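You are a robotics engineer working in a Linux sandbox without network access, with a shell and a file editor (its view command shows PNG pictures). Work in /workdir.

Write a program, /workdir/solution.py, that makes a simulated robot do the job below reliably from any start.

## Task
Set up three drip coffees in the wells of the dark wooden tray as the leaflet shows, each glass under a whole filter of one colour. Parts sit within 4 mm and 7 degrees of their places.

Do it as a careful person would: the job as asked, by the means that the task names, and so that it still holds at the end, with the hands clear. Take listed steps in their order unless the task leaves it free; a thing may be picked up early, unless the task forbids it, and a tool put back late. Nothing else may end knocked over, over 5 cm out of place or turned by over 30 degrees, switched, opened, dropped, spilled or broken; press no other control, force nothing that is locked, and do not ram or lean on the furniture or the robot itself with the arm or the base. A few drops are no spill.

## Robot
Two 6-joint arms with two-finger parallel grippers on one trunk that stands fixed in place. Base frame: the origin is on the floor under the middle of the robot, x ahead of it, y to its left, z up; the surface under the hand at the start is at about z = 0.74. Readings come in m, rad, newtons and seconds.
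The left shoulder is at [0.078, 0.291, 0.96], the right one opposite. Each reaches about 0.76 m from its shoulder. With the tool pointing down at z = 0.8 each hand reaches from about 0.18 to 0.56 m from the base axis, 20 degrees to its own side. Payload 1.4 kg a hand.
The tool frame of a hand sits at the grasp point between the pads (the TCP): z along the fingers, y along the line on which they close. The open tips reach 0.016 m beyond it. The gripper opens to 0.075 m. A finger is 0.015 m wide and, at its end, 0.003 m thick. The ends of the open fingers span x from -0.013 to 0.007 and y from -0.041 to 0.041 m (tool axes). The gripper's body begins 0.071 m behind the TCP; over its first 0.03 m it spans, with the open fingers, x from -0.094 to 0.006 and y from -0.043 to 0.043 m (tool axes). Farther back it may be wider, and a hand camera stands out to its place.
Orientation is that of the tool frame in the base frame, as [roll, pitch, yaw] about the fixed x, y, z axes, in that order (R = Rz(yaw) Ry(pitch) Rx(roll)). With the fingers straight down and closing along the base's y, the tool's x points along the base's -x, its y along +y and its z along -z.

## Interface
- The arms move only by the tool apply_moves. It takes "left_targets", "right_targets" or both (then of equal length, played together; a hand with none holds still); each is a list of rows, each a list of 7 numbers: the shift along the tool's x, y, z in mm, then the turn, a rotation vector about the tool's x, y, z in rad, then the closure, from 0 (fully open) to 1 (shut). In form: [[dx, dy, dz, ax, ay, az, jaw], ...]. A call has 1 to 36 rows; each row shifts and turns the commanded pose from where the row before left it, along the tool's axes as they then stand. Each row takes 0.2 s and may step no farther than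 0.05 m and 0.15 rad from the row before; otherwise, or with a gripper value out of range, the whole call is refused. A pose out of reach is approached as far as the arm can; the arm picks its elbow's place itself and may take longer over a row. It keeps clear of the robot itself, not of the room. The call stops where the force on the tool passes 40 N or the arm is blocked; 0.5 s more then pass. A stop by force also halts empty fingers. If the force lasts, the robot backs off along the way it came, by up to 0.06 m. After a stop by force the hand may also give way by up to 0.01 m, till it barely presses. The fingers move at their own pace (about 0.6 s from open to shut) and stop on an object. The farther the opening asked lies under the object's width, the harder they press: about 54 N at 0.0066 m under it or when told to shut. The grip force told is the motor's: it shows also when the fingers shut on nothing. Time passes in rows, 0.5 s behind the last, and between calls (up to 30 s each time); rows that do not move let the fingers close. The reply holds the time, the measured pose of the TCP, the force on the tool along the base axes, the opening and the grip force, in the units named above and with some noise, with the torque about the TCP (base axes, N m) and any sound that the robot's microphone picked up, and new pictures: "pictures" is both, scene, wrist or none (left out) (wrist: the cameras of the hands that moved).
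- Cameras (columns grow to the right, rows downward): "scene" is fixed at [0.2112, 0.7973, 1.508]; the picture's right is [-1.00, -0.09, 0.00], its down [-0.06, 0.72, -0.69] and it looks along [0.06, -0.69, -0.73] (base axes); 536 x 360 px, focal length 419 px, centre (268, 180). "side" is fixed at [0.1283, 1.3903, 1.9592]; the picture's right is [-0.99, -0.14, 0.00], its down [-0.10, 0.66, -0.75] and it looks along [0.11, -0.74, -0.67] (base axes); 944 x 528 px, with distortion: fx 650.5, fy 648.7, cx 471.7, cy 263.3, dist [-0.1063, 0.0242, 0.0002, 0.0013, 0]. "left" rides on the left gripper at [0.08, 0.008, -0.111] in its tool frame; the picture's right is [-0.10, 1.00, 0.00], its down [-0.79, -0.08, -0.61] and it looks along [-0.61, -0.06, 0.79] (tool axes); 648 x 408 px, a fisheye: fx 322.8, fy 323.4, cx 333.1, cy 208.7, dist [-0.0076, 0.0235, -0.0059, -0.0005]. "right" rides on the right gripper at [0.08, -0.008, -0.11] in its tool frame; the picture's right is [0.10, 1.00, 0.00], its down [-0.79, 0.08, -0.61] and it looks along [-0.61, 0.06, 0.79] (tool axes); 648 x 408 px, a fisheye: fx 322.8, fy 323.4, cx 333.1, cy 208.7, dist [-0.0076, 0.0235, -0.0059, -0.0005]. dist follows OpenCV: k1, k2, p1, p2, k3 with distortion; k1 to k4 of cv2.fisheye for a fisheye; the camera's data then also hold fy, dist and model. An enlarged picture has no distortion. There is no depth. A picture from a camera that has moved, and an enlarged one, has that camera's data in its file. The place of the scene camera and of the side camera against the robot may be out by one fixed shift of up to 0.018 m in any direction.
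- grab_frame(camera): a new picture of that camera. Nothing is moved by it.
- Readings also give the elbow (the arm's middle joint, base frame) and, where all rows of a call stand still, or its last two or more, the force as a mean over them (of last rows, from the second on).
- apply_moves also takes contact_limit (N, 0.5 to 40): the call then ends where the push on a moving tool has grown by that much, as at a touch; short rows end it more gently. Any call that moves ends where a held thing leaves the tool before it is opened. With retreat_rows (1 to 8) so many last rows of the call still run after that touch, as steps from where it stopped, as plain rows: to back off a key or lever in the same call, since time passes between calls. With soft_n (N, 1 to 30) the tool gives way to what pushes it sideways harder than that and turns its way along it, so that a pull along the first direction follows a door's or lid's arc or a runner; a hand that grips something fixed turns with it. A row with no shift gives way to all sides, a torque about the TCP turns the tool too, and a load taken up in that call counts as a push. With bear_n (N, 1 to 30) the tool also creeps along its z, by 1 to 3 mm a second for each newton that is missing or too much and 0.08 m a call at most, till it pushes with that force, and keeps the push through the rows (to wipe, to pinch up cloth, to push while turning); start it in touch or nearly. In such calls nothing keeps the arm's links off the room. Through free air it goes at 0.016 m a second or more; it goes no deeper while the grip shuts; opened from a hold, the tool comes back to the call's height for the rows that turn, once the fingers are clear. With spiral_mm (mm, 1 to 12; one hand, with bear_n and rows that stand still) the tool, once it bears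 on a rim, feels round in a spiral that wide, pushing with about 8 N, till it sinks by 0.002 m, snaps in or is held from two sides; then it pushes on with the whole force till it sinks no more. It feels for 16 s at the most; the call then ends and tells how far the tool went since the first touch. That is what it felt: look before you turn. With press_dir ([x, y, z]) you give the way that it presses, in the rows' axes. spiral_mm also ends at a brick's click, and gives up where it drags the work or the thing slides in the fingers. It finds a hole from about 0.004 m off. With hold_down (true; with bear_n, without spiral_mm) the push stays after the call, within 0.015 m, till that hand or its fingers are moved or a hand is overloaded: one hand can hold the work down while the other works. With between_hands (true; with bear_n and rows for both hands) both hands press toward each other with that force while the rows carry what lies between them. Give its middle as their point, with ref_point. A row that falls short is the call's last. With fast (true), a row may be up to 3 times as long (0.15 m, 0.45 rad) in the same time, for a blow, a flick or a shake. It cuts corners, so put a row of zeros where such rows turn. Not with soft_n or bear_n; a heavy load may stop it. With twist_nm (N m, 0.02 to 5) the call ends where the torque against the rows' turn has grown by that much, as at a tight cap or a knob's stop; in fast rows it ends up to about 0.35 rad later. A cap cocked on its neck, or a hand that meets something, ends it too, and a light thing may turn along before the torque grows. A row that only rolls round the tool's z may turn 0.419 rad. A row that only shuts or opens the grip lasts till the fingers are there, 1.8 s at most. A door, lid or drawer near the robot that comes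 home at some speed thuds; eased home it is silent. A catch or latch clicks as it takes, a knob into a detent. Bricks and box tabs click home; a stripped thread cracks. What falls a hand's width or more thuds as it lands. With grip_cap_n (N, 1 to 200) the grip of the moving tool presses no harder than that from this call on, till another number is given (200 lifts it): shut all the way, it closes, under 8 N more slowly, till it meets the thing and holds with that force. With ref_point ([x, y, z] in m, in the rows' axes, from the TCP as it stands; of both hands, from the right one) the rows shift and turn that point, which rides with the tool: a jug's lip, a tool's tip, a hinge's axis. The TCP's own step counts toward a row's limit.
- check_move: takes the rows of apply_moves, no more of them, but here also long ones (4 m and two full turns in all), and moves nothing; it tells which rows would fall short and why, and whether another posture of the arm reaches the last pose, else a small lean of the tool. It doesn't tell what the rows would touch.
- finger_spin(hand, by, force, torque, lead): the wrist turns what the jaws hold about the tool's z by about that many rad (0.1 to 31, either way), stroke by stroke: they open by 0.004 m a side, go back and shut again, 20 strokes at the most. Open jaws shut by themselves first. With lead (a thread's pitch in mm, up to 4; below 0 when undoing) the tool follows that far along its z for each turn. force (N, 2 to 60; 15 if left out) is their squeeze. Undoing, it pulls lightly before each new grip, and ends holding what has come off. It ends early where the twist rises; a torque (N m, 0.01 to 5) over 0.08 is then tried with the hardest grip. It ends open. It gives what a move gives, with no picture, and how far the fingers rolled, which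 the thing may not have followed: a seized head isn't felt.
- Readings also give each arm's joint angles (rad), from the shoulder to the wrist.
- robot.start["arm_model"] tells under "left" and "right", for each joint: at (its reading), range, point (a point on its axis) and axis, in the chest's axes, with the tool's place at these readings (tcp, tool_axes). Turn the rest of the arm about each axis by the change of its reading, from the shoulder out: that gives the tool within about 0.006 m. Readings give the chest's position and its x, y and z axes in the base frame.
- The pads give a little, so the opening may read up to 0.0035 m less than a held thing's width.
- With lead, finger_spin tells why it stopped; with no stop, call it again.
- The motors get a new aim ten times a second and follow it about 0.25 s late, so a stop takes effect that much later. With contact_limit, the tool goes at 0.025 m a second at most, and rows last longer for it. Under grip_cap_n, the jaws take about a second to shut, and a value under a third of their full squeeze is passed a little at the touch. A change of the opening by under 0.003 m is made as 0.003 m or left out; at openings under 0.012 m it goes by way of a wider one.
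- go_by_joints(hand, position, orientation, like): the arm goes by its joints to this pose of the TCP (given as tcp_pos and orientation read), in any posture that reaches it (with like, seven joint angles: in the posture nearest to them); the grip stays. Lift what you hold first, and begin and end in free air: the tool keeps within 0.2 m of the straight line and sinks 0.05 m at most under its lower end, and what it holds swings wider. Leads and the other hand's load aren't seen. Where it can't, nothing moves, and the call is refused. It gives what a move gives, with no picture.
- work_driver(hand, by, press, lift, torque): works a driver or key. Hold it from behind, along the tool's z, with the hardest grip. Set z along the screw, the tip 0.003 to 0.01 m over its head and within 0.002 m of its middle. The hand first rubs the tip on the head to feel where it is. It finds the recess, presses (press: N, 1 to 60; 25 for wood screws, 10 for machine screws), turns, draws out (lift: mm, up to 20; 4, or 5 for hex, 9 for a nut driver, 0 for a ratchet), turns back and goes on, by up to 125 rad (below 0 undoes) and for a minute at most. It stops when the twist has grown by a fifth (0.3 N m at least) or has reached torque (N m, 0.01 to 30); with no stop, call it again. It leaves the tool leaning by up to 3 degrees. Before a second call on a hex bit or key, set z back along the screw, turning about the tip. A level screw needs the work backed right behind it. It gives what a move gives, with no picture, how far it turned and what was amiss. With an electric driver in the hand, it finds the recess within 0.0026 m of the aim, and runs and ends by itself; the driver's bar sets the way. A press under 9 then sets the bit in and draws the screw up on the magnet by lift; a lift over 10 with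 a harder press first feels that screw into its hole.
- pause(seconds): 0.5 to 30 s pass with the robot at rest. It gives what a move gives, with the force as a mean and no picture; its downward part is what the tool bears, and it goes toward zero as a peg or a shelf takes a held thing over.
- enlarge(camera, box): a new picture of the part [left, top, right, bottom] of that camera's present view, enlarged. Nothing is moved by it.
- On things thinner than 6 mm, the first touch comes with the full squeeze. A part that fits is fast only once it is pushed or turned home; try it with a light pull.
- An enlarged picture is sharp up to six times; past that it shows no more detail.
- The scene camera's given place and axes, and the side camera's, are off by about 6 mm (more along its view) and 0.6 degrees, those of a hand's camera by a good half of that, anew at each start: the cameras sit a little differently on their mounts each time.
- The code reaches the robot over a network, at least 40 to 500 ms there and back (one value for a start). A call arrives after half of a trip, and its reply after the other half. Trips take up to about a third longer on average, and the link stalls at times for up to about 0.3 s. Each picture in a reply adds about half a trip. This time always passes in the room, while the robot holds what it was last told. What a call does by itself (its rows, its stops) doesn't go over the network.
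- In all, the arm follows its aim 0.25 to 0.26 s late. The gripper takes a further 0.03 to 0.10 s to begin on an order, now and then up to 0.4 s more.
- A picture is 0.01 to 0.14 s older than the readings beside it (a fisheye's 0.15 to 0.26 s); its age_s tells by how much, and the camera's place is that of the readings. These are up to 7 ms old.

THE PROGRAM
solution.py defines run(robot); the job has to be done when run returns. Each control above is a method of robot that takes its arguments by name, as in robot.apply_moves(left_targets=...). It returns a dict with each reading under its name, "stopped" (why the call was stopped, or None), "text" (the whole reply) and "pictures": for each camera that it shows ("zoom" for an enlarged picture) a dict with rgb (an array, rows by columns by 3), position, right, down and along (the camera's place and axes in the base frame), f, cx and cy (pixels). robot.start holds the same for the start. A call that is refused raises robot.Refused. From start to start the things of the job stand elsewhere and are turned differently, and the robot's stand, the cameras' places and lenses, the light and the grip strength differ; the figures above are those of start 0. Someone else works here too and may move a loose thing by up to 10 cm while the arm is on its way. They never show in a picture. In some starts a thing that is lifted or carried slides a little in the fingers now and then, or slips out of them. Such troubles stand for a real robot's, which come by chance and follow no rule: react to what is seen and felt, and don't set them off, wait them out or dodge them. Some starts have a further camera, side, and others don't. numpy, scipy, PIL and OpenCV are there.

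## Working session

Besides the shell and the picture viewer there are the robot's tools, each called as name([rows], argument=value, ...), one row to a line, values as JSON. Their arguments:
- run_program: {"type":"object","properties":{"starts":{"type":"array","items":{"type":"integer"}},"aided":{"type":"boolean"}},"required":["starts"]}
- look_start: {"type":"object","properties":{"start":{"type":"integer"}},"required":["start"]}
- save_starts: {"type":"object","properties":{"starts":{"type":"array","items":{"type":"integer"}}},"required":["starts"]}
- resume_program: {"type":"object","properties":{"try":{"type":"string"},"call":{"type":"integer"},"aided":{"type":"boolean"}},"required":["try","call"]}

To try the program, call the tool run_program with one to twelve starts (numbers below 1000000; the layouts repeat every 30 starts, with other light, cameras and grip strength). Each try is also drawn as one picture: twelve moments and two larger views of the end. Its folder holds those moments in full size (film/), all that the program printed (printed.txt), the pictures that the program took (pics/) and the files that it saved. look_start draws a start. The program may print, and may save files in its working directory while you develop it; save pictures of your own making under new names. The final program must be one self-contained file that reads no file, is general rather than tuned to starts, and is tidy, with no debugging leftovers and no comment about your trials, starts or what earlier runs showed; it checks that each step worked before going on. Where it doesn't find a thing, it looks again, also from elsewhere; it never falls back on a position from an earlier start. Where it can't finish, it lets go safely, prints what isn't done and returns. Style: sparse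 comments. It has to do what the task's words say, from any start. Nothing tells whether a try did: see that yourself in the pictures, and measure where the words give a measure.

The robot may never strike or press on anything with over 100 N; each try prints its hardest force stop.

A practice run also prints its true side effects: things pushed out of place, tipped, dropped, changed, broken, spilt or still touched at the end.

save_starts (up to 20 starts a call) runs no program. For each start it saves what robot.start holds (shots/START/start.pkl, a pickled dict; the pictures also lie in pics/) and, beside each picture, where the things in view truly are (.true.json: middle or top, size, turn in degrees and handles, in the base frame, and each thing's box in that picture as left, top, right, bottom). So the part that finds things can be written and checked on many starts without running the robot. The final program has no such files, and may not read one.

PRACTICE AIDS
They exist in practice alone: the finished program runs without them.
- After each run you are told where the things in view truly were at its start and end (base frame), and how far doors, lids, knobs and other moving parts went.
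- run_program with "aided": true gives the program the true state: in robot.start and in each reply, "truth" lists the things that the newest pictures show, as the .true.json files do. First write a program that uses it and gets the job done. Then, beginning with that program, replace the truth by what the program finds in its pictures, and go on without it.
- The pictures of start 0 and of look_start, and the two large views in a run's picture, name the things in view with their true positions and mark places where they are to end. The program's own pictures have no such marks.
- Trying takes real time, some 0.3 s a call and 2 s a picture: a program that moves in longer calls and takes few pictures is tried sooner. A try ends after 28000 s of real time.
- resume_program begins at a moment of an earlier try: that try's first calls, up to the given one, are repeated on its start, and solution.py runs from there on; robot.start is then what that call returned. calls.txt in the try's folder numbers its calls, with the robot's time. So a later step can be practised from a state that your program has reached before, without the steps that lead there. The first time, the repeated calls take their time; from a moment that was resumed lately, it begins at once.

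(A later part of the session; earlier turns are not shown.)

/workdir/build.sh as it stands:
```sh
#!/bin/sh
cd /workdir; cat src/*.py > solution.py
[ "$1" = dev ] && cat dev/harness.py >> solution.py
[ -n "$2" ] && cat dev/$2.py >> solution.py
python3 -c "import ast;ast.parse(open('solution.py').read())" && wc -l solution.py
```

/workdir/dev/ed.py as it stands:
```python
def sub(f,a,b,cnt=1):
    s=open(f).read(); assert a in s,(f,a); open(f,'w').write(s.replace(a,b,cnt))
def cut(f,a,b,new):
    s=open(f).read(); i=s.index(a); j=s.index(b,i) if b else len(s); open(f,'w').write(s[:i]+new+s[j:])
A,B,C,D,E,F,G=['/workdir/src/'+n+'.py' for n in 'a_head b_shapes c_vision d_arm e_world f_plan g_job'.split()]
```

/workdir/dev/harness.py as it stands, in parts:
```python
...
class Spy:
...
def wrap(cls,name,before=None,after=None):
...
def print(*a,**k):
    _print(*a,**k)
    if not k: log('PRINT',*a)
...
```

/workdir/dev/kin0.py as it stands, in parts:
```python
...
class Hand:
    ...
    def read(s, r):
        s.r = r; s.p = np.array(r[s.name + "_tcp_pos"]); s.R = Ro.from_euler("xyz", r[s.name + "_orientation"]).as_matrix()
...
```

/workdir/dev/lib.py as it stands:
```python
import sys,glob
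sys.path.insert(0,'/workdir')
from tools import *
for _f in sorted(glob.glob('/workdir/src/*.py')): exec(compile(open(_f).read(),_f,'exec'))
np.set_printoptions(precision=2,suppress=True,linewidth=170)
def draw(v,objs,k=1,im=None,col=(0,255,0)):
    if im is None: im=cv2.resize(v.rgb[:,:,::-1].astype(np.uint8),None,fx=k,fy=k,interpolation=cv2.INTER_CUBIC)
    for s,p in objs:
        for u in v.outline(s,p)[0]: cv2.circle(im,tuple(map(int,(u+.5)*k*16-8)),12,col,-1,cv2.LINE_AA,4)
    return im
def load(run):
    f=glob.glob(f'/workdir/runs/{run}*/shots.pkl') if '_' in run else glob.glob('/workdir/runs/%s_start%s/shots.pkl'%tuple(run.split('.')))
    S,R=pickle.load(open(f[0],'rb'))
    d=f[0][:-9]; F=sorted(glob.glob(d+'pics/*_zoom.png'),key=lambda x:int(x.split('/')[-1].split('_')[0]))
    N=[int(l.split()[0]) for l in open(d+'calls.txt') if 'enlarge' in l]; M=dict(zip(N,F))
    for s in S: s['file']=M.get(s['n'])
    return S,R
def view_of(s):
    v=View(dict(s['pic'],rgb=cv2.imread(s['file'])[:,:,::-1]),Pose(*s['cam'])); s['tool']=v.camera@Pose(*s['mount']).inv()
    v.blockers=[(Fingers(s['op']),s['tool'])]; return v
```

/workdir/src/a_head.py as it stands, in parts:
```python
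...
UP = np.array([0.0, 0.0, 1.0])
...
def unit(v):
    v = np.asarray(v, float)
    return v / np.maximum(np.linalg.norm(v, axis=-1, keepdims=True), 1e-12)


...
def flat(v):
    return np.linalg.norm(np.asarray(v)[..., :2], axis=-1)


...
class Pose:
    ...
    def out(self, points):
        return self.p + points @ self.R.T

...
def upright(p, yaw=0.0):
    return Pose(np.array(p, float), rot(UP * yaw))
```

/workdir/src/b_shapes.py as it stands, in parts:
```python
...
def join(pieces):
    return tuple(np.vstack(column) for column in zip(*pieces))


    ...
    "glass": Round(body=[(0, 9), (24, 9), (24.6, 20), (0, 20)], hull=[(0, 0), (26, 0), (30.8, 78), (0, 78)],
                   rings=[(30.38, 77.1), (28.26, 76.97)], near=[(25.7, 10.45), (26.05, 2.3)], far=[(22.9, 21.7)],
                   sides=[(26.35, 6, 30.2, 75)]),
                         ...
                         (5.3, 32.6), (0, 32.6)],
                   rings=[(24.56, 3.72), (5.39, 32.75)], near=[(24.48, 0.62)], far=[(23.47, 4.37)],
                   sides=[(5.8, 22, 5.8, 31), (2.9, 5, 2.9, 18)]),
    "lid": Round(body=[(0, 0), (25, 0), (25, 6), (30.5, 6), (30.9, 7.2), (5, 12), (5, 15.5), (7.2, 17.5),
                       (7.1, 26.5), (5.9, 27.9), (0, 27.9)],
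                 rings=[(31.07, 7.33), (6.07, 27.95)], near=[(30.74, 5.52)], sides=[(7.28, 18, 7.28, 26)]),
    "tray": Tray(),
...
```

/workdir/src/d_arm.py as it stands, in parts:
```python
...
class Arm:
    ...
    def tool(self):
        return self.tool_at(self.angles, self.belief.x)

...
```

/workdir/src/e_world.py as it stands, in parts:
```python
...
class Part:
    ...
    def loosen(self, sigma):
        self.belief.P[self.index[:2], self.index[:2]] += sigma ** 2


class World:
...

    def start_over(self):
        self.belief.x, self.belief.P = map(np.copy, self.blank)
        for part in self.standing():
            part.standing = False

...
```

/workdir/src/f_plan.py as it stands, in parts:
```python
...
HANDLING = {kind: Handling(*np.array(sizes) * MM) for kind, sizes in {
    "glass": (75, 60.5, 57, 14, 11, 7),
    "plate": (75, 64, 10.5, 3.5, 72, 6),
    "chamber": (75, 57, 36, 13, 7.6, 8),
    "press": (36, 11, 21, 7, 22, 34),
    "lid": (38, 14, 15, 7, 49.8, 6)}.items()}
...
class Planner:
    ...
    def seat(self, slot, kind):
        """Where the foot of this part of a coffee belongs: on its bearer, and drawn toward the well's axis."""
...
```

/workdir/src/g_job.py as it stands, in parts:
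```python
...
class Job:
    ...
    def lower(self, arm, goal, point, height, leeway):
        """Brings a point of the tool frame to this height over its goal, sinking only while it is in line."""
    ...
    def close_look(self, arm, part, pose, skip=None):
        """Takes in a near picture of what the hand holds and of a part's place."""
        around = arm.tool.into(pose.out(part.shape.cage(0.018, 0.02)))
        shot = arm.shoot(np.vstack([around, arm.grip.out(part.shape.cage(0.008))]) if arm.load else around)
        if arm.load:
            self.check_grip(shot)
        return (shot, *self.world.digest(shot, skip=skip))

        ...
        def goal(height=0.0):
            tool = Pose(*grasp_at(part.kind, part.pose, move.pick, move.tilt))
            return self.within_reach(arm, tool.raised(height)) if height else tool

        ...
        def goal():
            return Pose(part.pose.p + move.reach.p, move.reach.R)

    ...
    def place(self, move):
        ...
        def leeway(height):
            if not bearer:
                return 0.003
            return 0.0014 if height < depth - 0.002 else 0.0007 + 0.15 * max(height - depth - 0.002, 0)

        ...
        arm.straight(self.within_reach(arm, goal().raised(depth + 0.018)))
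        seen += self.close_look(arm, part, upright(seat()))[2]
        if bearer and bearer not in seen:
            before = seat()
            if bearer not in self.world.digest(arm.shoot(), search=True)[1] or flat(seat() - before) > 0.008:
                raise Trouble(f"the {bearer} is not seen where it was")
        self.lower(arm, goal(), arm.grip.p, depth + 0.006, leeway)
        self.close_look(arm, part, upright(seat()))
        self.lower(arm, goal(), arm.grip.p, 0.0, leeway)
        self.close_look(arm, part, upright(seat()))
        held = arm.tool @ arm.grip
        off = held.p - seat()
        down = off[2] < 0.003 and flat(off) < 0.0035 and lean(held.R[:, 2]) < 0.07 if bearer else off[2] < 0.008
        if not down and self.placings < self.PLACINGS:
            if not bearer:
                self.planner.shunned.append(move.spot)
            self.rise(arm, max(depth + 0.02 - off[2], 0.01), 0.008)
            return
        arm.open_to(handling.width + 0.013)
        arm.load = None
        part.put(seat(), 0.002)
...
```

```bash
cd /workdir/dev; python3 - <<'E'
from ed import *
sub(B,"(6.07, 27.95)], near=[(30.74, 5.52)]","(6.0, 27.95)], near=[(30.9, 5.6)]")
sub(B,"(7.1, 26.5), (5.9, 27.9)","(7.1, 26.5), (5.8, 27.9)")
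sub(B,"far=[(23.47, 4.37)]","far=[(23.37, 4.45)]")
sub(B,"near=[(25.7, 10.45), (26.05, 2.3)]","near=[(25.83, 10.6), (26.07, 2.36)]")
sub(G,"""        self.lower(arm, goal(), arm.grip.p, 0.0, leeway)
        self.close_look(arm, part, upright(seat()))
""","""        self.lower(arm, goal(), arm.grip.p, 0.0, leeway)
        if bearer:
            self.world.jostle(self.planner.stacks[move.slot][1:3], 0.001)
        self.close_look(arm, part, upright(seat()))
""")
sub(G,"return 0.0014 if height < depth - 0.002","return 0.001 if height < depth - 0.002")
sub(E,"""    def start_over(self):""","""    def jostle(self, parts, sigma):
        \"\"\"Allows for these parts having slid, together or each by itself.\"\"\"
        for part in parts:
            part.loosen(0.5 * sigma)
            for other in parts:
                self.belief.P[part.index[:2], other.index[:2]] += sigma ** 2

    def start_over(self):""")
s=open('harness.py').read()
s+='''
def a_nudge(r,n,arm,point,goal):
    off=arm.tool.out(point)-goal.p; h=unit(np.cross(goal.R[:,1],UP))
    ROWS.append((Spy.n,arm.name,arm.load and arm.load.kind,arm.tool.out(point),goal.p,h,np.array(Spy.last.get(arm.name+'_wrist_force',0.))))
wrap(Arm,'nudge',after=a_nudge)
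'''
open('harness.py','w').write(s)
E
cd ..; ./build.sh dev
```

```text
1868 solution.py
```

run_program(starts=[234,235,236,237,238,239,240,241], aided=true)

```text
start 234: the program ran to its end; ended at 1891 s after 1222 calls; force stops 0; side effects: none; picture: runs/033_start234/film.png
truly, at the start (base frame, m): coffee tray middle [0.53, 0.05, 0.749], turned -90.0 degrees; coffee glass middle [0.45, 0.337, 0.779], turned -157.0 degrees; red filter plate middle [0.524, 0.444, 0.772], turned -98.0 degrees; red filter chamber middle [0.648, -0.11, 0.768], turned 103.0 degrees; red filter press middle [0.698, 0.135, 0.756], turned -55.0 degrees; red filter lid middle [0.391, -0.292, 0.754], turned -138.0 degrees; coffee glass middle [0.379, 0.177, 0.779], turned 129.0 degrees; gold filter plate middle [0.643, 0.428, 0.772], turned -98.0 degrees; gold filter chamber middle [0.438, -0.191, 0.768], turned -34.0 degrees; gold filter press middle [0.414, 0.022, 0.756], turned -6.0 degrees; gold filter lid middle [0.57, -0.211, 0.754], turned 35.0 degrees; coffee glass middle [0.588, 0.306, 0.779], turned 100.0 degrees; blue filter plate middle [0.405, 0.461, 0.772], turned -98.0 degrees; blue filter chamber middle [0.396, -0.429, 0.768], turned -107.0 degrees; blue filter press middle [0.655, 0.001, 0.756], turned -127.0 degrees; blue filter lid middle [0.687, -0.291, 0.754], turned 38.0 degrees
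truly, at the end (base frame, m): coffee tray middle [0.53, 0.05, 0.749], turned -90.0 degrees; coffee glass middle [0.53, -0.065, 0.79], turned 159.0 degrees; red filter plate middle [0.531, 0.164, 0.831], turned -132.0 degrees; red filter chamber middle [0.529, 0.164, 0.859], turned 146.0 degrees; red filter press middle [0.53, 0.165, 0.869], turned 1.0 degrees; red filter lid middle [0.53, 0.165, 0.895], turned -73.0 degrees; coffee glass middle [0.53, 0.049, 0.79], turned 123.0 degrees; gold filter plate middle [0.531, 0.049, 0.831], turned -139.0 degrees; gold filter chamber middle [0.532, 0.05, 0.859], turned -9.0 degrees; gold filter press middle [0.532, 0.051, 0.869], turned 4.0 degrees; gold filter lid middle [0.531, 0.052, 0.895], turned 63.0 degrees; coffee glass middle [0.531, 0.165, 0.79], turned 83.0 degrees; blue filter plate middle [0.531, -0.065, 0.831], turned -156.0 degrees; blue filter chamber middle [0.531, -0.064, 0.859], turned -60.0 degrees; blue filter press middle [0.53, -0.065, 0.869], turned -129.0 degrees; blue filter lid middle [0.53, -0.064, 0.895], turned 63.0 degrees
Trouble: the left arm stopped: stopped in row 7 (left hand): the held thing left the tool; the commanded pose is now the measured one
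Trouble: the blue plate has left the fingers
The three coffees are set up.
VERDICT ok worst 2.2
calls 1221 sim 1889.9 real 959

start 235: the program ran to its end; ended at 1109 s after 901 calls; force stops 0; side effects: none; picture: runs/033_start235/film.png
truly, at the start (base frame, m): coffee tray middle [0.413, 0.067, 0.749], turned -86.0 degrees; coffee glass middle [0.288, 0.348, 0.779], turned 91.0 degrees; red filter plate middle [0.494, 0.474, 0.772], turned -93.0 degrees; red filter chamber middle [0.631, -0.172, 0.768], turned -151.0 degrees; red filter press middle [0.585, 0.059, 0.756], turned 148.0 degrees; red filter lid middle [0.375, -0.412, 0.754], turned 3.0 degrees; coffee glass middle [0.378, 0.326, 0.779], turned 147.0 degrees; gold filter plate middle [0.613, 0.468, 0.772], turned -93.0 degrees; gold filter chamber middle [0.578, -0.055, 0.768], turned 62.0 degrees; gold filter press middle [0.276, -0.037, 0.756], turned -100.0 degrees; gold filter lid middle [0.538, -0.447, 0.754], turned 57.0 degrees; coffee glass middle [0.582, 0.325, 0.779], turned 67.0 degrees; blue filter plate middle [0.374, 0.48, 0.772], turned -93.0 degrees; blue filter chamber middle [0.282, -0.252, 0.768], turned 170.0 degrees; blue filter press middle [0.269, 0.058, 0.756], turned -136.0 degrees; blue filter lid middle [0.542, -0.302, 0.754], turned 74.0 degrees
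truly, at the end (base frame, m): coffee tray middle [0.413, 0.067, 0.749], turned -86.0 degrees; coffee glass middle [0.413, 0.067, 0.79], turned 45.0 degrees; red filter plate middle [0.405, 0.182, 0.831], turned -132.0 degrees; red filter chamber middle [0.405, 0.183, 0.859], turned -106.0 degrees; red filter press middle [0.404, 0.183, 0.869], turned -173.0 degrees; red filter lid middle [0.404, 0.183, 0.895], turned 77.0 degrees; coffee glass middle [0.406, 0.181, 0.79], turned 123.0 degrees; gold filter plate middle [0.414, 0.068, 0.831], turned -144.0 degrees; gold filter chamber middle [0.415, 0.069, 0.859], turned 83.0 degrees; gold filter press middle [0.414, 0.07, 0.869], turned -64.0 degrees; gold filter lid middle [0.414, 0.07, 0.895], turned 121.0 degrees; coffee glass middle [0.422, -0.048, 0.79], turned 20.0 degrees; blue filter plate middle [0.422, -0.049, 0.831], turned -167.0 degrees; blue filter chamber middle [0.422, -0.048, 0.859], turned 149.0 degrees; blue filter press middle [0.423, -0.048, 0.869], turned -173.0 degrees; blue filter lid middle [0.421, -0.047, 0.895], turned 109.0 degrees
The three coffees are set up.
VERDICT ok worst 3.2
calls 900 sim 1108.3 real 686

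start 236: the program ran to its end; ended at 1232 s after 890 calls; force stops 0; side effects: none; picture: runs/033_start236/film.png
truly, at the start (base frame, m): coffee tray middle [0.412, 0.041, 0.749], turned -80.0 degrees; coffee glass middle [0.352, 0.325, 0.779], turned -54.0 degrees; red filter plate middle [0.393, 0.473, 0.772], turned -80.0 degrees; red filter chamber middle [0.635, -0.291, 0.768], turned -18.0 degrees; red filter press middle [0.402, -0.232, 0.756], turned -164.0 degrees; red filter lid middle [0.529, -0.289, 0.754], turned 163.0 degrees; coffee glass middle [0.571, 0.134, 0.779], turned -97.0 degrees; gold filter plate middle [0.511, 0.494, 0.772], turned -80.0 degrees; gold filter chamber middle [0.274, 0.053, 0.768], turned 112.0 degrees; gold filter press middle [0.268, -0.12, 0.756], turned -153.0 degrees; gold filter lid middle [0.403, -0.448, 0.754], turned 109.0 degrees; coffee glass middle [0.455, 0.289, 0.779], turned -167.0 degrees; blue filter plate middle [0.275, 0.451, 0.772], turned -80.0 degrees; blue filter chamber middle [0.281, -0.267, 0.768], turned 40.0 degrees; blue filter press middle [0.272, 0.152, 0.756], turned -45.0 degrees; blue filter lid middle [0.576, -0.177, 0.754], turned -126.0 degrees
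truly, at the end (base frame, m): coffee tray middle [0.412, 0.041, 0.749], turned -80.0 degrees; coffee glass middle [0.392, 0.154, 0.79], turned -83.0 degrees; red filter plate middle [0.391, 0.154, 0.831], turned -132.0 degrees; red filter chamber middle [0.392, 0.156, 0.859], turned 35.0 degrees; red filter press middle [0.392, 0.157, 0.869], turned -122.0 degrees; red filter lid middle [0.392, 0.157, 0.895], turned -144.0 degrees; coffee glass middle [0.431, -0.074, 0.79], turned -136.0 degrees; gold filter plate middle [0.412, 0.042, 0.831], turned -139.0 degrees; gold filter chamber middle [0.413, 0.042, 0.859], turned 137.0 degrees; gold filter press middle [0.413, 0.042, 0.869], turned -126.0 degrees; gold filter lid middle [0.413, 0.042, 0.895], turned 176.0 degrees; coffee glass middle [0.411, 0.041, 0.79], turned 158.0 degrees; blue filter plate middle [0.432, -0.073, 0.831], turned 165.0 degrees; blue filter chamber middle [0.431, -0.073, 0.859], turned 17.0 degrees; blue filter press middle [0.43, -0.073, 0.869], turned -79.0 degrees; blue filter lid middle [0.431, -0.072, 0.895], turned -96.0 degrees
The three coffees are set up.
VERDICT ok worst 2.7
calls 889 sim 1231.8 real 707

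start 237: the program ran to its end; ended at 994 s after 853 calls; force stops 0; side effects: none; picture: runs/033_start237/film.png
truly, at the start (base frame, m): coffee tray middle [0.38, -0.1, 0.749], turned -90.0 degrees; coffee glass middle [0.221, 0.068, 0.779], turned 59.0 degrees; red filter plate middle [0.374, 0.224, 0.772], turned -86.0 degrees; red filter chamber middle [0.439, -0.371, 0.768], turned 65.0 degrees; red filter press middle [0.5, -0.04, 0.756], turned -173.0 degrees; red filter lid middle [0.356, -0.585, 0.754], turned 11.0 degrees; coffee glass middle [0.462, 0.431, 0.779], turned -173.0 degrees; gold filter plate middle [0.494, 0.232, 0.772], turned -86.0 degrees; gold filter chamber middle [0.56, -0.509, 0.768], turned 87.0 degrees; gold filter press middle [0.248, -0.275, 0.756], turned 81.0 degrees; gold filter lid middle [0.262, -0.586, 0.754], turned 160.0 degrees; coffee glass middle [0.501, 0.047, 0.779], turned 165.0 degrees; blue filter plate middle [0.254, 0.216, 0.772], turned -86.0 degrees; blue filter chamber middle [0.336, -0.333, 0.768], turned -97.0 degrees; blue filter press middle [0.282, -0.154, 0.756], turned -1.0 degrees; blue filter lid middle [0.523, -0.251, 0.754], turned -53.0 degrees
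truly, at the end (base frame, m): coffee tray middle [0.38, -0.1, 0.749], turned -90.0 degrees; coffee glass middle [0.38, -0.215, 0.79], turned 76.0 degrees; red filter plate middle [0.379, 0.014, 0.831], turned -115.0 degrees; red filter chamber middle [0.38, 0.015, 0.859], turned 120.0 degrees; red filter press middle [0.38, 0.015, 0.869], turned 156.0 degrees; red filter lid middle [0.379, 0.016, 0.895], turned 101.0 degrees; coffee glass middle [0.38, 0.014, 0.79], turned 138.0 degrees; gold filter plate middle [0.38, -0.1, 0.831], turned -130.0 degrees; gold filter chamber middle [0.38, -0.1, 0.859], turned 119.0 degrees; gold filter press middle [0.38, -0.1, 0.869], turned 25.0 degrees; gold filter lid middle [0.38, -0.101, 0.895], turned -111.0 degrees; coffee glass middle [0.38, -0.1, 0.79], turned 120.0 degrees; blue filter plate middle [0.38, -0.216, 0.831], turned -163.0 degrees; blue filter chamber middle [0.381, -0.216, 0.859], turned -87.0 degrees; blue filter press middle [0.38, -0.216, 0.869], turned -66.0 degrees; blue filter lid middle [0.38, -0.215, 0.895], turned -113.0 degrees
The three coffees are set up.
VERDICT ok worst 1.4
calls 852 sim 994.1 real 629

start 238: the program ran to its end; ended at 1177 s after 992 calls; force stops 0; side effects: none; picture: runs/033_start238/film.png
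truly, at the start (base frame, m): coffee tray middle [0.519, 0.082, 0.749], turned -115.0 degrees; coffee glass middle [0.354, 0.324, 0.779], turned 116.0 degrees; red filter plate middle [0.463, 0.472, 0.772], turned -83.0 degrees; red filter chamber middle [0.62, -0.418, 0.768], turned -131.0 degrees; red filter press middle [0.435, -0.17, 0.756], turned -69.0 degrees; red filter lid middle [0.392, -0.275, 0.754], turned -77.0 degrees; coffee glass middle [0.5, 0.366, 0.779], turned -75.0 degrees; gold filter plate middle [0.582, 0.487, 0.772], turned -83.0 degrees; gold filter chamber middle [0.302, -0.249, 0.768], turned -84.0 degrees; gold filter press middle [0.305, 0.063, 0.756], turned -172.0 degrees; gold filter lid middle [0.551, -0.171, 0.754], turned 60.0 degrees; coffee glass middle [0.618, 0.376, 0.779], turned 135.0 degrees; blue filter plate middle [0.344, 0.458, 0.772], turned -83.0 degrees; blue filter chamber middle [0.484, -0.445, 0.768], turned -63.0 degrees; blue filter press middle [0.34, 0.168, 0.756], turned -8.0 degrees; blue filter lid middle [0.711, -0.304, 0.754], turned 176.0 degrees
truly, at the end (base frame, m): coffee tray middle [0.519, 0.082, 0.749], turned -115.0 degrees; coffee glass middle [0.518, 0.081, 0.79], turned 86.0 degrees; red filter plate middle [0.567, 0.186, 0.831], turned -119.0 degrees; red filter chamber middle [0.567, 0.187, 0.859], turned -42.0 degrees; red filter press middle [0.567, 0.188, 0.869], turned -31.0 degrees; red filter lid middle [0.567, 0.187, 0.895], turned -1.0 degrees; coffee glass middle [0.566, 0.186, 0.79], turned -96.0 degrees; gold filter plate middle [0.518, 0.081, 0.831], turned -128.0 degrees; gold filter chamber middle [0.519, 0.081, 0.859], turned -45.0 degrees; gold filter press middle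 [0.519, 0.082, 0.869], turned -143.0 degrees; gold filter lid middle [0.519, 0.081, 0.895], turned 86.0 degrees; coffee glass middle [0.471, -0.022, 0.79], turned 90.0 degrees; blue filter plate middle [0.472, -0.022, 0.831], turned -153.0 degrees; blue filter chamber middle [0.472, -0.021, 0.859], turned -9.0 degrees; blue filter press middle [0.471, -0.022, 0.869], turned -33.0 degrees; blue filter lid middle [0.473, -0.022, 0.895], turned -150.0 degrees
The three coffees are set up.
VERDICT ok worst 2.6
calls 991 sim 1176.5 real 722

start 239: the program ran to its end; ended at 1054 s after 894 calls; force stops 0; side effects: none; picture: runs/033_start239/film.png
truly, at the start (base frame, m): coffee tray middle [0.364, 0.124, 0.749], turned -93.0 degrees; coffee glass middle [0.529, 0.239, 0.779], turned 0.0 degrees; red filter plate middle [0.402, 0.518, 0.772], turned -86.0 degrees; red filter chamber middle [0.324, -0.358, 0.768], turned -27.0 degrees; red filter press middle [0.224, 0.064, 0.756], turned 85.0 degrees; red filter lid middle [0.286, -0.222, 0.754], turned -45.0 degrees; coffee glass middle [0.241, 0.264, 0.779], turned 172.0 degrees; gold filter plate middle [0.522, 0.527, 0.772], turned -86.0 degrees; gold filter chamber middle [0.212, -0.114, 0.768], turned -85.0 degrees; gold filter press middle [0.528, 0.006, 0.756], turned -114.0 degrees; gold filter lid middle [0.507, -0.382, 0.754], turned -61.0 degrees; coffee glass middle [0.499, 0.096, 0.779], turned 116.0 degrees; blue filter plate middle [0.283, 0.509, 0.772], turned -86.0 degrees; blue filter chamber middle [0.476, -0.087, 0.768], turned -92.0 degrees; blue filter press middle [0.263, 0.357, 0.756], turned -83.0 degrees; blue filter lid middle [0.431, -0.252, 0.754],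 turned 26.0 degrees
truly, at the end (base frame, m): coffee tray middle [0.364, 0.124, 0.749], turned -93.0 degrees; coffee glass middle [0.363, 0.124, 0.79], turned -34.0 degrees; red filter plate middle [0.37, 0.24, 0.831], turned -129.0 degrees; red filter chamber middle [0.369, 0.239, 0.859], turned 74.0 degrees; red filter press middle [0.369, 0.239, 0.869], turned 106.0 degrees; red filter lid middle [0.37, 0.239, 0.895], turned 11.0 degrees; coffee glass middle [0.358, 0.009, 0.79], turned 102.0 degrees; gold filter plate middle [0.363, 0.125, 0.831], turned -142.0 degrees; gold filter chamber middle [0.364, 0.125, 0.859], turned -103.0 degrees; gold filter press middle [0.364, 0.125, 0.869], turned -78.0 degrees; gold filter lid middle [0.364, 0.125, 0.895], turned 4.0 degrees; coffee glass middle [0.369, 0.24, 0.79], turned 108.0 degrees; blue filter plate middle [0.358, 0.008, 0.831], turned -176.0 degrees; blue filter chamber middle [0.359, 0.008, 0.859], turned -45.0 degrees; blue filter press middle [0.359, 0.008, 0.869], turned 170.0 degrees; blue filter lid middle [0.359, 0.009, 0.895], turned 65.0 degrees
The three coffees are set up.
VERDICT ok worst 1.5
calls 893 sim 1053.9 real 654

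start 240: the program ran to its end; ended at 1283 s after 904 calls; force stops 0; side effects: none; picture: runs/033_start240/film.png
truly, at the start (base frame, m): coffee tray middle [0.412, 0.048, 0.749], turned 95.0 degrees; coffee glass middle [0.273, 0.281, 0.779], turned 164.0 degrees; red filter plate middle [0.349, 0.43, 0.772], turned -89.0 degrees; red filter chamber middle [0.484, -0.232, 0.768], turned -47.0 degrees; red filter press middle [0.203, -0.113, 0.756], turned 118.0 degrees; red filter lid middle [0.318, -0.391, 0.754], turned 46.0 degrees; coffee glass middle [0.622, 0.258, 0.779], turned 136.0 degrees; gold filter plate middle [0.469, 0.432, 0.772], turned -89.0 degrees; gold filter chamber middle [0.294, -0.162, 0.768], turned 87.0 degrees; gold filter press middle [0.235, 0.042, 0.756], turned 26.0 degrees; gold filter lid middle [0.312, -0.272, 0.754], turned -101.0 degrees; coffee glass middle [0.501, 0.32, 0.779], turned -112.0 degrees; blue filter plate middle [0.229, 0.427, 0.772], turned -89.0 degrees; blue filter chamber middle [0.535, -0.045, 0.768], turned 101.0 degrees; blue filter press middle [0.252, 0.171, 0.756], turned 96.0 degrees; blue filter lid middle [0.534, -0.369, 0.754], turned 118.0 degrees
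truly, at the end (base frame, m): coffee tray middle [0.412, 0.048, 0.749], turned 95.0 degrees; coffee glass middle [0.412, 0.047, 0.79], turned 168.0 degrees; red filter plate middle [0.403, 0.163, 0.831], turned -135.0 degrees; red filter chamber middle [0.403, 0.162, 0.859], turned -3.0 degrees; red filter press middle [0.402, 0.162, 0.869], turned 98.0 degrees; red filter lid middle [0.403, 0.163, 0.895], turned 154.0 degrees; coffee glass middle [0.421, -0.068, 0.79], turned 95.0 degrees; gold filter plate middle [0.412, 0.048, 0.831], turned -143.0 degrees; gold filter chamber middle [0.414, 0.048, 0.859], turned 112.0 degrees; gold filter press middle [0.415, 0.048, 0.869], turned 35.0 degrees; gold filter lid middle [0.414, 0.049, 0.895], turned -97.0 degrees; coffee glass middle [0.403, 0.163, 0.79], turned -137.0 degrees; blue filter plate middle [0.422, -0.068, 0.831], turned -110.0 degrees; blue filter chamber middle [0.422, -0.067, 0.859], turned 128.0 degrees; blue filter press middle [0.422, -0.067, 0.869], turned 49.0 degrees; blue filter lid middle [0.421, -0.067, 0.895], turned 149.0 degrees
The three coffees are set up.
VERDICT ok worst 3.0
calls 903 sim 1282.8 real 743

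start 241: the program ran to its end; ended at 1218 s after 885 calls; force stops 0; side effects: none; picture: runs/033_start241/film.png
truly, at the start (base frame, m): coffee tray middle [0.413, -0.046, 0.749], turned -91.0 degrees; coffee glass middle [0.332, 0.237, 0.779], turned 64.0 degrees; red filter plate middle [0.451, 0.421, 0.772], turned -92.0 degrees; red filter chamber middle [0.582, -0.238, 0.768], turned 79.0 degrees; red filter press middle [0.575, 0.008, 0.756], turned -167.0 degrees; red filter lid middle [0.286, -0.486, 0.754], turned 41.0 degrees; coffee glass middle [0.553, 0.287, 0.779], turned -23.0 degrees; gold filter plate middle [0.571, 0.416, 0.772], turned -92.0 degrees; gold filter chamber middle [0.533, -0.111, 0.768], turned -95.0 degrees; gold filter press middle [0.305, -0.114, 0.756], turned -24.0 degrees; gold filter lid middle [0.409, -0.305, 0.754], turned -71.0 degrees; coffee glass middle [0.585, 0.12, 0.779], turned 141.0 degrees; blue filter plate middle [0.331, 0.426, 0.772], turned -92.0 degrees; blue filter chamber middle [0.533, -0.352, 0.768], turned 79.0 degrees; blue filter press middle [0.282, -0.004, 0.756], turned -176.0 degrees; blue filter lid middle [0.409, -0.425, 0.754], turned -105.0 degrees
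truly, at the end (base frame, m): coffee tray middle [0.413, -0.046, 0.749], turned -91.0 degrees; coffee glass middle [0.415, 0.069, 0.79], turned 44.0 degrees; red filter plate middle [0.416, 0.069, 0.831], turned -143.0 degrees; red filter chamber middle [0.417, 0.069, 0.859], turned 130.0 degrees; red filter press middle [0.417, 0.069, 0.869], turned -148.0 degrees; red filter lid middle [0.416, 0.069, 0.895], turned 149.0 degrees; coffee glass middle [0.414, -0.046, 0.79], turned -66.0 degrees; gold filter plate middle [0.414, -0.046, 0.831], turned -150.0 degrees; gold filter chamber middle [0.415, -0.046, 0.859], turned -46.0 degrees; gold filter press middle [0.415, -0.046, 0.869], turned -37.0 degrees; gold filter lid middle [0.415, -0.045, 0.895], turned -34.0 degrees; coffee glass middle [0.41, -0.161, 0.79], turned 107.0 degrees; blue filter plate middle [0.411, -0.162, 0.831], turned 179.0 degrees; blue filter chamber middle [0.411, -0.161, 0.859], turned 95.0 degrees; blue filter press middle [0.412, -0.162, 0.869], turned 140.0 degrees; blue filter lid middle [0.411, -0.161, 0.895], turned -64.0 degrees
The three coffees are set up.
VERDICT ok worst 2.2
calls 884 sim 1217.0 real 714
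```

```bash
cd /workdir/dev; python3 bias5.py 033; python3 bias2.py 033; python3 bias3.py 033; python3 - <<'E'
from lib import *
import collections
D=collections.defaultdict(list)
Z=dict(glass=.751,plate=.823,chamber=.8306,press=.8526,lid=.8804)
for d in sorted(glob.glob('/workdir/runs/033_*')):
    S,R=pickle.load(open(d+'/shots.pkl','rb'))
    for i,(n,name,k,p,g,h,F) in enumerate(R):
        if k and p[2]-Z[k]>-.004 and p[2]-Z[k]<HANDLING[k].depth:
            D[k].append([(p-g)@h*1e3,(p-g)@np.cross(UP,h)*1e3,(p[2]-Z[k])*1e3])
for k in D:
    a=np.array(D[k]); print(k,len(a),a.mean(0),a.std(0),np.percentile(flat(a),[50,90,99,100]))
E
```

```text
bearer moved, true part-bearer, est mid-bearer, est foot-bearer, dz, est lean fwd, est bearer moved
plate 24
   [ 0.   -1.02 -1.26 -1.3  81.04  0.27  0.  ] [0.   1.34 1.22 1.24 2.09 0.3  0.  ]
   [ 0.    0.04 -0.24 -0.24 66.54  0.05 -0.01] [0.   1.12 1.21 1.24 2.25 0.3  0.1 ]
   [ 0.   -0.03 -0.33 -0.34 52.54  0.1  -0.04] [0.   0.67 0.62 0.63 1.12 0.15 0.16]
   [ 0.03  0.23 -0.13 -0.13 41.12 -0.03 -0.04] [0.16 0.64 0.5  0.51 0.33 0.1  0.18]
   [ 0.04  0.2    nan   nan 41.     nan -0.05] [0.19 0.58  nan  nan 0.    nan 0.18]
chamber 24
   [ 0.   -2.68 -2.49 -2.65 66.5   0.33  0.  ] [0.   2.7  2.74 2.67 6.47 0.82 0.  ]
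   [ 0.   -2.   -1.92 -2.16 52.75  0.5  -0.01] [0.   1.45 1.42 1.55 3.55 0.38 0.15]
   [ 0.    0.02  0.21  0.14 41.46  0.14 -0.03] [0.   0.87 0.66 0.72 1.26 0.25 0.16]
   [ 0.21  0.11 -0.16 -0.16 28.29  0.01  0.27] [0.63 0.84 0.85 0.86 0.61 0.17 0.7 ]
   [ 0.19  0.04   nan   nan 28.     nan  0.32] [0.56 0.78  nan  nan 0.    nan 0.68]
press 24
   [ 0.   -1.36 -1.24 -1.44 78.33  0.71  0.  ] [0.   1.47 1.42 1.48 3.16 0.6  0.  ]
   [ 0.   -0.98 -1.14 -1.29 60.46  0.53 -0.04] [0.   0.89 1.02 1.07 3.49 0.42 0.15]
   [ 0.    0.14  0.13  0.03 49.63  0.36 -0.05] [0.   0.91 0.59 0.61 1.03 0.41 0.21]
   [ 0.63 -0.28  0.03  0.18 11.04 -0.55  0.38] [0.76 0.87 1.19 1.29 0.35 0.57 0.4 ]
   [ 0.68 -0.22   nan   nan 10.     nan  0.46] [0.75 0.71  nan  nan 0.    nan 0.47]
lid 24
   [ 0.   -1.42 -1.41 -1.45 76.29  0.18  0.  ] [0.   1.34 1.31 1.34 3.65 0.4  0.  ]
   [ 0.   -0.81 -0.98 -1.04 59.25  0.25 -0.09] [0.   0.94 0.8  0.86 3.98 0.41 0.2 ]
   [ 0.    0.02 -0.09 -0.13 47.08  0.18 -0.14] [0.   0.69 0.58 0.59 1.08 0.18 0.21]
   [ 0.26  0.08  0.06  0.08 36.08 -0.1  -0.14] [0.51 0.57 0.58 0.58 0.28 0.22 0.36]
   [ 0.23  0.08   nan   nan 36.     nan -0.1 ] [0.53 0.56  nan  nan 0.    nan 0.39]
glass 24 
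   true part-well [-0.   -0.31]±[0.73 0.71]  true bearer-well [0. 0.]±[0. 0.]  est bearer-well [0. 0.]±[0. 0.] 
   est held-bearer [ 0.02 -0.18]±[0.72 0.48]  true part-bearer [-0.   -0.31]±[0.73 0.71]  slope est/true bearer 
plate 24 
   true part-well [ 0.24 -0.61]±[0.83 0.92]  true bearer-well [ 0.03 -0.33]±[0.69 0.72]  est bearer-well [ 0.16 -0.28]±[0.7  0.52] 
   est held-bearer [-0.13 -0.09]±[0.51 0.49]  true part-bearer [ 0.21 -0.28]±[0.56 0.72]  slope est/true bearer [np.float64(0.76), np.float64(1.03)]
chamber 24 
   true part-well [-0.07 -0.06]±[0.96 0.73]  true bearer-well [-0.09 -0.18]±[0.99 0.89]  est bearer-well [-0.11 -0.16]±[0.8  0.97] 
   est held-bearer [-0.16  0.17]±[0.86 0.79]  true part-bearer [0.02 0.12]±[0.83 0.74]  slope est/true bearer [np.float64(0.87), np.float64(0.75)]
press 24 
   true part-well [0.36 0.37]±[1.29 0.87]  true bearer-well [0.53 0.26]±[1.03 0.8 ]  est bearer-well [0.17 0.21]±[0.71 0.67] 
   est held-bearer [0.18 0.14]±[1.29 0.44]  true part-bearer [-0.17  0.1 ]±[0.7  0.62]  slope est/true bearer [np.float64(1.13), np.float64(0.91)]
lid 24 
   true part-well [ 0.66 -0.13]±[1.11 0.84]  true bearer-well [0.6 0.3]±[1.11 0.8 ]  est bearer-well [-0.03  0.45]±[0.74 0.7 ] 
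   est held-bearer [ 0.08 -0.31]±[0.58 0.6 ]  true part-bearer [ 0.06 -0.43]±[0.57 0.86]  slope est/true bearer [np.float64(0.9), np.float64(0.74)]
(0, 'None', 'tray') 24 est-true rel glass [-0.04 -0.29] [1.  0.7] seen 1.00 dz -0.17 tilt 0.00
(0, 'plate', 'held') 96 est-true rel glass [-0.29  0.12] [0.41 0.46] seen 1.00 dz -0.16 tilt 0.21
(0, 'plate', 'tray') 96 est-true rel glass [-0.16 -0.05] [0.71 0.62] seen 0.95 dz -0.16 tilt 0.00
(1, 'None', 'plate') 24 est-true rel glass [-0.28  0.47] [0.69 0.7 ] seen 0.00 dz -0.10 tilt 0.00
(1, 'None', 'tray') 24 est-true rel glass [-0.1  -0.04] [0.75 0.59] seen 0.96 dz -0.16 tilt 0.00
(1, 'chamber', 'held') 96 est-true rel glass [-0.09  0.12] [0.54 0.62] seen 1.00 dz -0.19 tilt 0.40
(1, 'chamber', 'plate') 96 est-true rel glass [-0.14 -0.16] [0.46 0.58] seen 1.00 dz -0.01 tilt 0.00
(1, 'chamber', 'tray') 96 est-true rel glass [-0.05 -0.13] [0.65 0.69] seen 0.74 dz -0.17 tilt 0.00
(2, 'None', 'chamber') 24 est-true rel glass [-0.07 -0.1 ] [0.69 0.72] seen 0.00 dz -0.43 tilt 0.00
(2, 'None', 'plate') 24 est-true rel glass [-0.03 -0.11] [0.5  0.71] seen 0.96 dz -0.05 tilt 0.00
(2, 'None', 'tray') 24 est-true rel glass [-0.07 -0.1 ] [0.67 0.68] seen 0.62 dz -0.16 tilt 0.00
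(2, 'press', 'chamber') 96 est-true rel glass [-0.26  0.09] [0.45 0.64] seen 1.00 dz -0.35 tilt 0.00
(2, 'press', 'held') 96 est-true rel glass [-0.2   0.16] [0.84 0.69] seen 1.00 dz -0.20 tilt 0.60
(2, 'press', 'plate') 96 est-true rel glass [-0.08 -0.05] [0.63 0.76] seen 0.95 dz -0.11 tilt 0.00
(2, 'press', 'tray') 96 est-true rel glass [-0.06 -0.02] [0.79 0.59] seen 0.42 dz -0.20 tilt 0.00
(3, 'None', 'chamber') 25 est-true rel glass [-0.32 -0.06] [0.51 0.68] seen 1.00 dz -0.31 tilt 0.00
(3, 'None', 'plate') 25 est-true rel glass [-0.18 -0.19] [0.62 0.81] seen 0.96 dz -0.12 tilt 0.00
(3, 'None', 'press') 25 est-true rel glass [-0.24 -0.26] [0.89 0.95] seen 0.00 dz -0.32 tilt 0.00
(3, 'None', 'tray') 25 est-true rel glass [0.01 0.  ] [0.82 0.56] seen 0.04 dz -0.21 tilt 0.00
(3, 'lid', 'chamber') 96 est-true rel glass [-0.45  0.15] [0.62 0.55] seen 0.94 dz -0.29 tilt 0.00
(3, 'lid', 'held') 96 est-true rel glass [-0.52  0.27] [0.82 0.53] seen 1.00 dz 0.01 tilt 0.23
(3, 'lid', 'plate') 96 est-true rel glass [-0.27 -0.06] [0.63 0.5 ] seen 0.98 dz -0.13 tilt 0.00
(3, 'lid', 'press') 96 est-true rel glass [-0.29 -0.18] [0.97 0.99] seen 0.00 dz -0.32 tilt 0.00
(3, 'lid', 'tray') 96 est-true rel glass [-0.09  0.14] [0.78 0.6 ] seen 0.22 dz -0.23 tilt 0.00
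(4, 'None', 'chamber') 31 est-true rel glass [-0.31  0.09] [0.87 0.84] seen 0.42 dz -0.25 tilt 0.00
(4, 'None', 'lid') 32 est-true rel glass [-0.38  0.28] [1.06 0.94] seen 0.00 dz -0.40 tilt 0.00
(4, 'None', 'plate') 31 est-true rel glass [-0.04  0.03] [0.81 0.67] seen 0.97 dz -0.12 tilt 0.00
(4, 'None', 'press') 31 est-true rel glass [-0.23 -0.12] [1.11 1.1 ] seen 0.00 dz -0.29 tilt 0.00
(4, 'None', 'tray') 32 est-true rel glass [-0.08  0.11] [0.83 0.55] seen 0.41 dz -0.22 tilt 0.00
glass 241 [-0.11  0.03  3.2 ] [1.26 0.51 2.12] [1.14 1.99 2.92 3.56]
plate 167 [-0.08 -0.02  2.83] [0.98 0.6  2.04] [0.87 1.81 2.73 2.93]
chamber 192 [-0.    0.05  3.64] [1.   0.6  2.55] [0.93 1.79 2.56 2.98]
press 499 [-0.03 -0.02 15.89] [ 0.99  0.53 10.74] [0.84 1.73 2.82 4.07]
lid 157 [ 0.13 -0.02  2.57] [0.84 0.6  1.75] [0.78 1.65 2.32 2.85]/workdir/dev/bias5.py:24: RuntimeWarning: Mean of empty slice
  for i in range(5): print('  ',np.nanmean(a[:,i],0),np.nanstd(a[:,i],0))
numpy/lib/_nanfunctions_impl.py:2015: RuntimeWarning: Degrees of freedom <= 0 for slice.
  var = nanvar(a, axis=axis, dtype=dtype, out=out, ddof=ddof,
```

```bash
cd /workdir/dev; python3 - <<'E'
from lib import *
import collections
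Z=dict(glass=.751,plate=.823,chamber=.8306,press=.8526,lid=.8804)
for d in sorted(glob.glob('/workdir/runs/033_*'))[:4]:
    S,R=pickle.load(open(d+'/shots.pkl','rb')); last=-9; out=[]
    for i,(n,name,k,p,g,h,F) in enumerate(R):
        if k=='press' and p[2]-Z[k]>-.004:
            if n>last+5: out.append('\n'+name[0]+' r%.2f:'%flat(p-[.078,.291*(1 if name=='left' else -1),0]))
            last=n; out.append('%.0f:%+.1f'%((p[2]-Z[k])*1e3,(p-g)@h*1e3))
    print(' '.join(out))
E
cat nud.py | head -30
```

```text
l r0.51: 51:-1.8 47:-1.1 49:+3.5 43:+0.9 41:-0.5 41:-0.5 41:-0.5 39:+0.4 38:-0.0 38:-0.4 37:+0.1 37:-0.0 37:+0.1 37:+2.2 36:+1.5 36:+1.4 35:-2.4 33:-3.6 36:-1.4 37:+1.0 41:+2.1 39:+1.0 35:+0.4 29:-1.7 30:-1.4 31:+0.3 29:+0.2 29:+0.9 24:+0.0 20:-0.3 18:+0.5 14:-0.3 12:+0.3 9:+0.0 5:+0.2 2:-0.1 0:+0.4 
r r0.50: 45:+0.4 43:+0.3 41:-0.2 41:+0.0 36:-0.4 35:+0.7 34:+0.1 30:-0.8 26:+0.1 22:+0.1 18:-0.2 19:+1.0 14:-0.8 13:+1.2 14:+1.1 14:+1.2 15:-2.4 13:-2.9 19:+1.3 19:+1.8 17:-0.6 16:+1.6 11:+0.1 7:-0.2 7:-0.0 5:+0.7 -0:-1.4 -1:-1.6 -1:-1.8 -0:+1.0 0:+2.0 0:+2.0 1:+1.8 0:-0.2 
l r0.46: 45:-1.7 45:+2.2 44:+0.4 42:-0.9 39:-1.5 40:-0.3 41:+1.7 39:+0.9 34:-1.2 35:-0.4 35:+0.1 35:+0.9 36:+1.1 36:+0.4 36:+0.3 34:+0.9 30:-1.5 27:-1.4 26:-1.0 26:-0.3 23:-0.6 23:+0.7 19:+1.6 16:+0.4 13:-0.2 10:+0.2 9:+1.2 7:+1.0 8:+1.0 7:+0.6 4:-1.3 2:-1.5 3:-0.4 4:+1.2 5:+0.9 1:-1.7 1:-1.7 0:-0.6

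l r0.40: 46:-1.0 43:+0.4 42:-0.1 41:-0.5 36:+0.0 36:-0.2 35:+0.7 35:-0.0 34:-0.4 34:-0.5 34:-0.5 33:-0.4 33:+0.9 31:+0.4 29:+0.5 25:-1.1 24:-0.9 24:+1.4 23:+1.3 23:+0.9 20:-0.3 18:-0.3 15:-0.7 12:+0.4 9:-0.4 6:-0.4 3:+0.4 2:+0.1 0:-0.4 
r r0.42: 51:+0.7 48:-0.1 47:+0.6 43:-1.0 40:-0.2 37:+0.2 34:-0.6 32:-0.1 31:+0.0 28:-0.5 23:-0.1 20:-0.5 18:+0.4 18:+1.0 18:+1.0 14:-0.2 11:+0.0 11:-0.3 9:+0.1 7:-0.0 4:-0.3 2:-0.3 1:-0.0 
l r0.34: 50:-0.1 47:-0.7 44:+0.3 42:+0.4 40:-1.0 39:+1.3 40:+1.3 40:+1.4 41:+0.5 36:-2.2 33:-1.9 33:-2.0 33:+0.1 34:+2.6 34:+2.0 34:+2.0 34:-0.6 32:-2.4 30:-1.9 29:-2.0 28:-1.3 27:-1.0 28:-0.0 28:+4.0 26:-0.1 23:+0.5 23:+1.5 22:+0.3 18:-0.7 15:-1.2 13:-1.4 13:-0.9 12:-0.3 12:+2.8 11:+2.3 11:-0.1 7:-1.3 6:-1.1 6:-1.5 5:-1.2 5:+0.4 5:+1.8 5:+1.3 6:+0.8 2:-0.8

r r0.41: 49:+0.5 46:+0.3 44:+0.4 43:+0.7 39:-0.5 34:-1.4 34:-0.6 34:+1.6 34:+1.7 34:+1.1 33:-0.6 28:-2.5 29:-2.0 31:+0.2 30:+0.4 29:+0.8 25:+0.7 22:+0.7 18:-0.6 16:+0.6 12:-0.9 9:+0.6 5:-0.7 3:+0.6 0:-0.4 
l r0.42: 48:+0.4 43:-0.2 43:+0.1 39:+0.2 36:-0.0 35:+0.3 33:+0.7 30:-0.0 25:-0.1 23:+0.1 21:-0.1 18:+0.2 14:-1.0 12:+0.9 9:+0.6 5:-0.0 3:+0.1 2:+0.1 1:+0.0 
r r0.54: 46:-1.2 44:+0.6 45:+1.8 39:-2.4 40:-1.4 45:+1.8 41:+0.3 37:+0.6 34:-0.0 35:-0.0 31:-0.5 25:-0.1 24:-0.1 21:+0.4 15:-0.5 13:+0.1 14:+0.4 14:+0.7 12:+0.2 11:-0.1 9:+0.8 10:+0.7 10:+0.9 10:+0.8 5:-2.3 4:-2.1 6:+1.2 7:+1.3 4:-0.6 2:+0.2 2:+0.2 2:+0.3 1:+0.9

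r r0.43: 45:-0.5 41:-0.1 41:-0.1 40:+1.4 38:+0.6 38:-0.3 38:-0.5 36:-0.1 35:+0.4 32:-1.0 32:-0.8 32:-0.2 31:+0.3 30:+0.8 29:+0.3 25:+0.1 24:+0.8 19:-1.1 18:-1.1 18:+1.5 19:+1.9 19:+1.2 17:-1.2 12:-2.2 12:-1.4 14:+0.3 12:+0.8 9:-0.1 7:+0.1 5:+0.4 5:+0.3 4:+0.6 1:-0.9 -0:-0.2 
r r0.31: 50:-1.7 49:+2.6 49:+1.1 46:+0.0 42:-1.5 42:-0.3 41:+0.4 39:-0.2 37:-0.1 35:+0.1 32:+0.6 29:-1.2 29:+0.6 25:-0.3 23:-0.5 22:-0.4 19:+1.2 19:+0.6 16:+0.4 12:-1.0 11:-1.1 11:-1.1 10:-1.2 10:-1.2 10:+0.4 9:+3.1 8:+0.5 5:-0.2 5:+1.3 4:+0.1 1:-0.5 0:-1.1 0:-0.9 
r r0.35: 50:-0.1 44:-0.6 44:+0.4 40:-0.1 36:-0.4 34:-0.2 33:-0.4 33:+1.0 34:+1.0 34:+0.8 33:-0.4 31:-0.7 29:-0.5 26:+0.4 22:+0.0 20:+0.3 16:-0.6 13:-0.5 11:+0.0 3:-1.2 3:-1.4 3:+0.4 3:+1.4 4:+1.4 3:+0.9 1:-0.4
from lib import *
X=[]
for f in sum([glob.glob(f'runs/{a}*/shots.pkl') for a in sys.argv[1:]],[]):
    S,R=pickle.load(open(f,'rb'))
    for n,name,aim,ang,want,d,F in R: X.append([np.degrees(want[2]),flat(d[:3])*1e3,d[2]*1e3,np.degrees(np.linalg.norm(d[3:]))])
X=np.array(X)
for lo,hi in zip([0,20,30,36,42,50,60,70,85,100],[20,30,36,42,50,60,70,85,100,170]):
    x=X[(X[:,0]>=lo)&(X[:,0]<hi)]
    if len(x): print(lo,hi,'spare %3.0f'%(510*(1-np.cos(np.radians(lo/2)))),len(x),'xy',np.percentile(np.abs(x[:,1]),[50,90,99]),'z',np.percentile(x[:,2],[1,10,50,90,99]),'turn',np.percentile(x[:,3],[50,90]))
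```

```bash
cd /workdir/dev; cat > nud2.py <<'E'
from lib import *
X=[]
for d in sorted(sum([glob.glob(f'/workdir/runs/{r}_*') for r in sys.argv[1:]],[])):
    S,R=pickle.load(open(d+'/shots.pkl','rb'))
    for z,a,b in zip(R,R[1:],R[2:]):
        if b[0]==a[0]+1 and a[0]==z[0]+1 and b[2] and b[3][2]>.8:
            h=b[5]; X.append([(a[3]-b[4])@h*1e3,(a[3]-b[4])[2]*1e3,(b[3]-b[4])@h*1e3,(b[3]-b[4])[2]*1e3,(z[3]-a[3])[2]*1e3])
X=np.array(X); print(len(X))
for lo,hi in ((-9,.3),(.3,2),(2,3),(3,4.2),(4.2,20)):
    for a,b in((-9,-1.5),(-1.5,-.7),(-.7,.7),(.7,1.5),(1.5,9)):
        x=X[(X[:,1]>=lo)&(X[:,1]<hi)&(X[:,0]>=a)&(X[:,0]<b)]
        if len(x)>5: print('sink',lo,hi,'e0',a,b,len(x),'e1 %.2f±%.2f'%(x[:,2].mean(),x[:,2].std()),'z1 %.2f±%.2f'%(x[:,3].mean(),x[:,3].std()))
for lo,hi in ((-9,.3),(.3,1.5),(1.5,3),(3,20)):
    x=X[(X[:,1]>=2)&(X[:,4]>=lo)&(X[:,4]<hi)]; print('sink>2 after sunk',lo,hi,len(x),'e1 %.2f±%.2f'%(x[:,2].mean(),x[:,2].std()),'z1 %.2f±%.2f'%(x[:,3].mean(),x[:,3].std()))
E
python3 nud2.py 033
```

```text
1478
sink -9 0.3 e0 -9 -1.5 95 e1 -0.93±1.25 z1 0.07±1.59
sink -9 0.3 e0 -1.5 -0.7 149 e1 -0.37±1.00 z1 -0.10±1.23
sink -9 0.3 e0 -0.7 0.7 108 e1 -0.02±0.64 z1 -0.31±0.87
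sink -9 0.3 e0 0.7 1.5 150 e1 0.57±0.97 z1 -0.41±1.24
sink -9 0.3 e0 1.5 9 104 e1 0.81±1.19 z1 -1.02±1.46
sink 0.3 2 e0 -1.5 -0.7 9 e1 -0.10±0.72 z1 0.10±1.05
sink 0.3 2 e0 -0.7 0.7 135 e1 0.10±0.60 z1 0.42±0.96
sink 0.3 2 e0 0.7 1.5 18 e1 0.47±0.98 z1 0.49±0.82
sink 2 3 e0 -1.5 -0.7 33 e1 -0.10±0.98 z1 0.63±1.33
sink 2 3 e0 -0.7 0.7 352 e1 0.05±0.82 z1 0.79±1.29
sink 2 3 e0 0.7 1.5 37 e1 -0.07±1.05 z1 -0.13±1.46
sink 2 3 e0 1.5 9 6 e1 -0.39±1.41 z1 -1.83±1.69
sink 3 4.2 e0 -1.5 -0.7 21 e1 0.07±1.31 z1 1.29±1.63
sink 3 4.2 e0 -0.7 0.7 203 e1 0.08±0.88 z1 1.09±1.41
sink 3 4.2 e0 0.7 1.5 37 e1 0.06±0.74 z1 0.37±1.25
sink 4.2 20 e0 -0.7 0.7 8 e1 -0.37±1.11 z1 1.19±1.42
sink>2 after sunk -9 0.3 148 e1 0.23±1.20 z1 1.09±1.69
sink>2 after sunk 0.3 1.5 166 e1 -0.02±0.92 z1 0.51±1.41
sink>2 after sunk 1.5 3 222 e1 -0.06±0.75 z1 0.59±1.28
sink>2 after sunk 3 20 172 e1 0.03±0.67 z1 1.03±1.30
```

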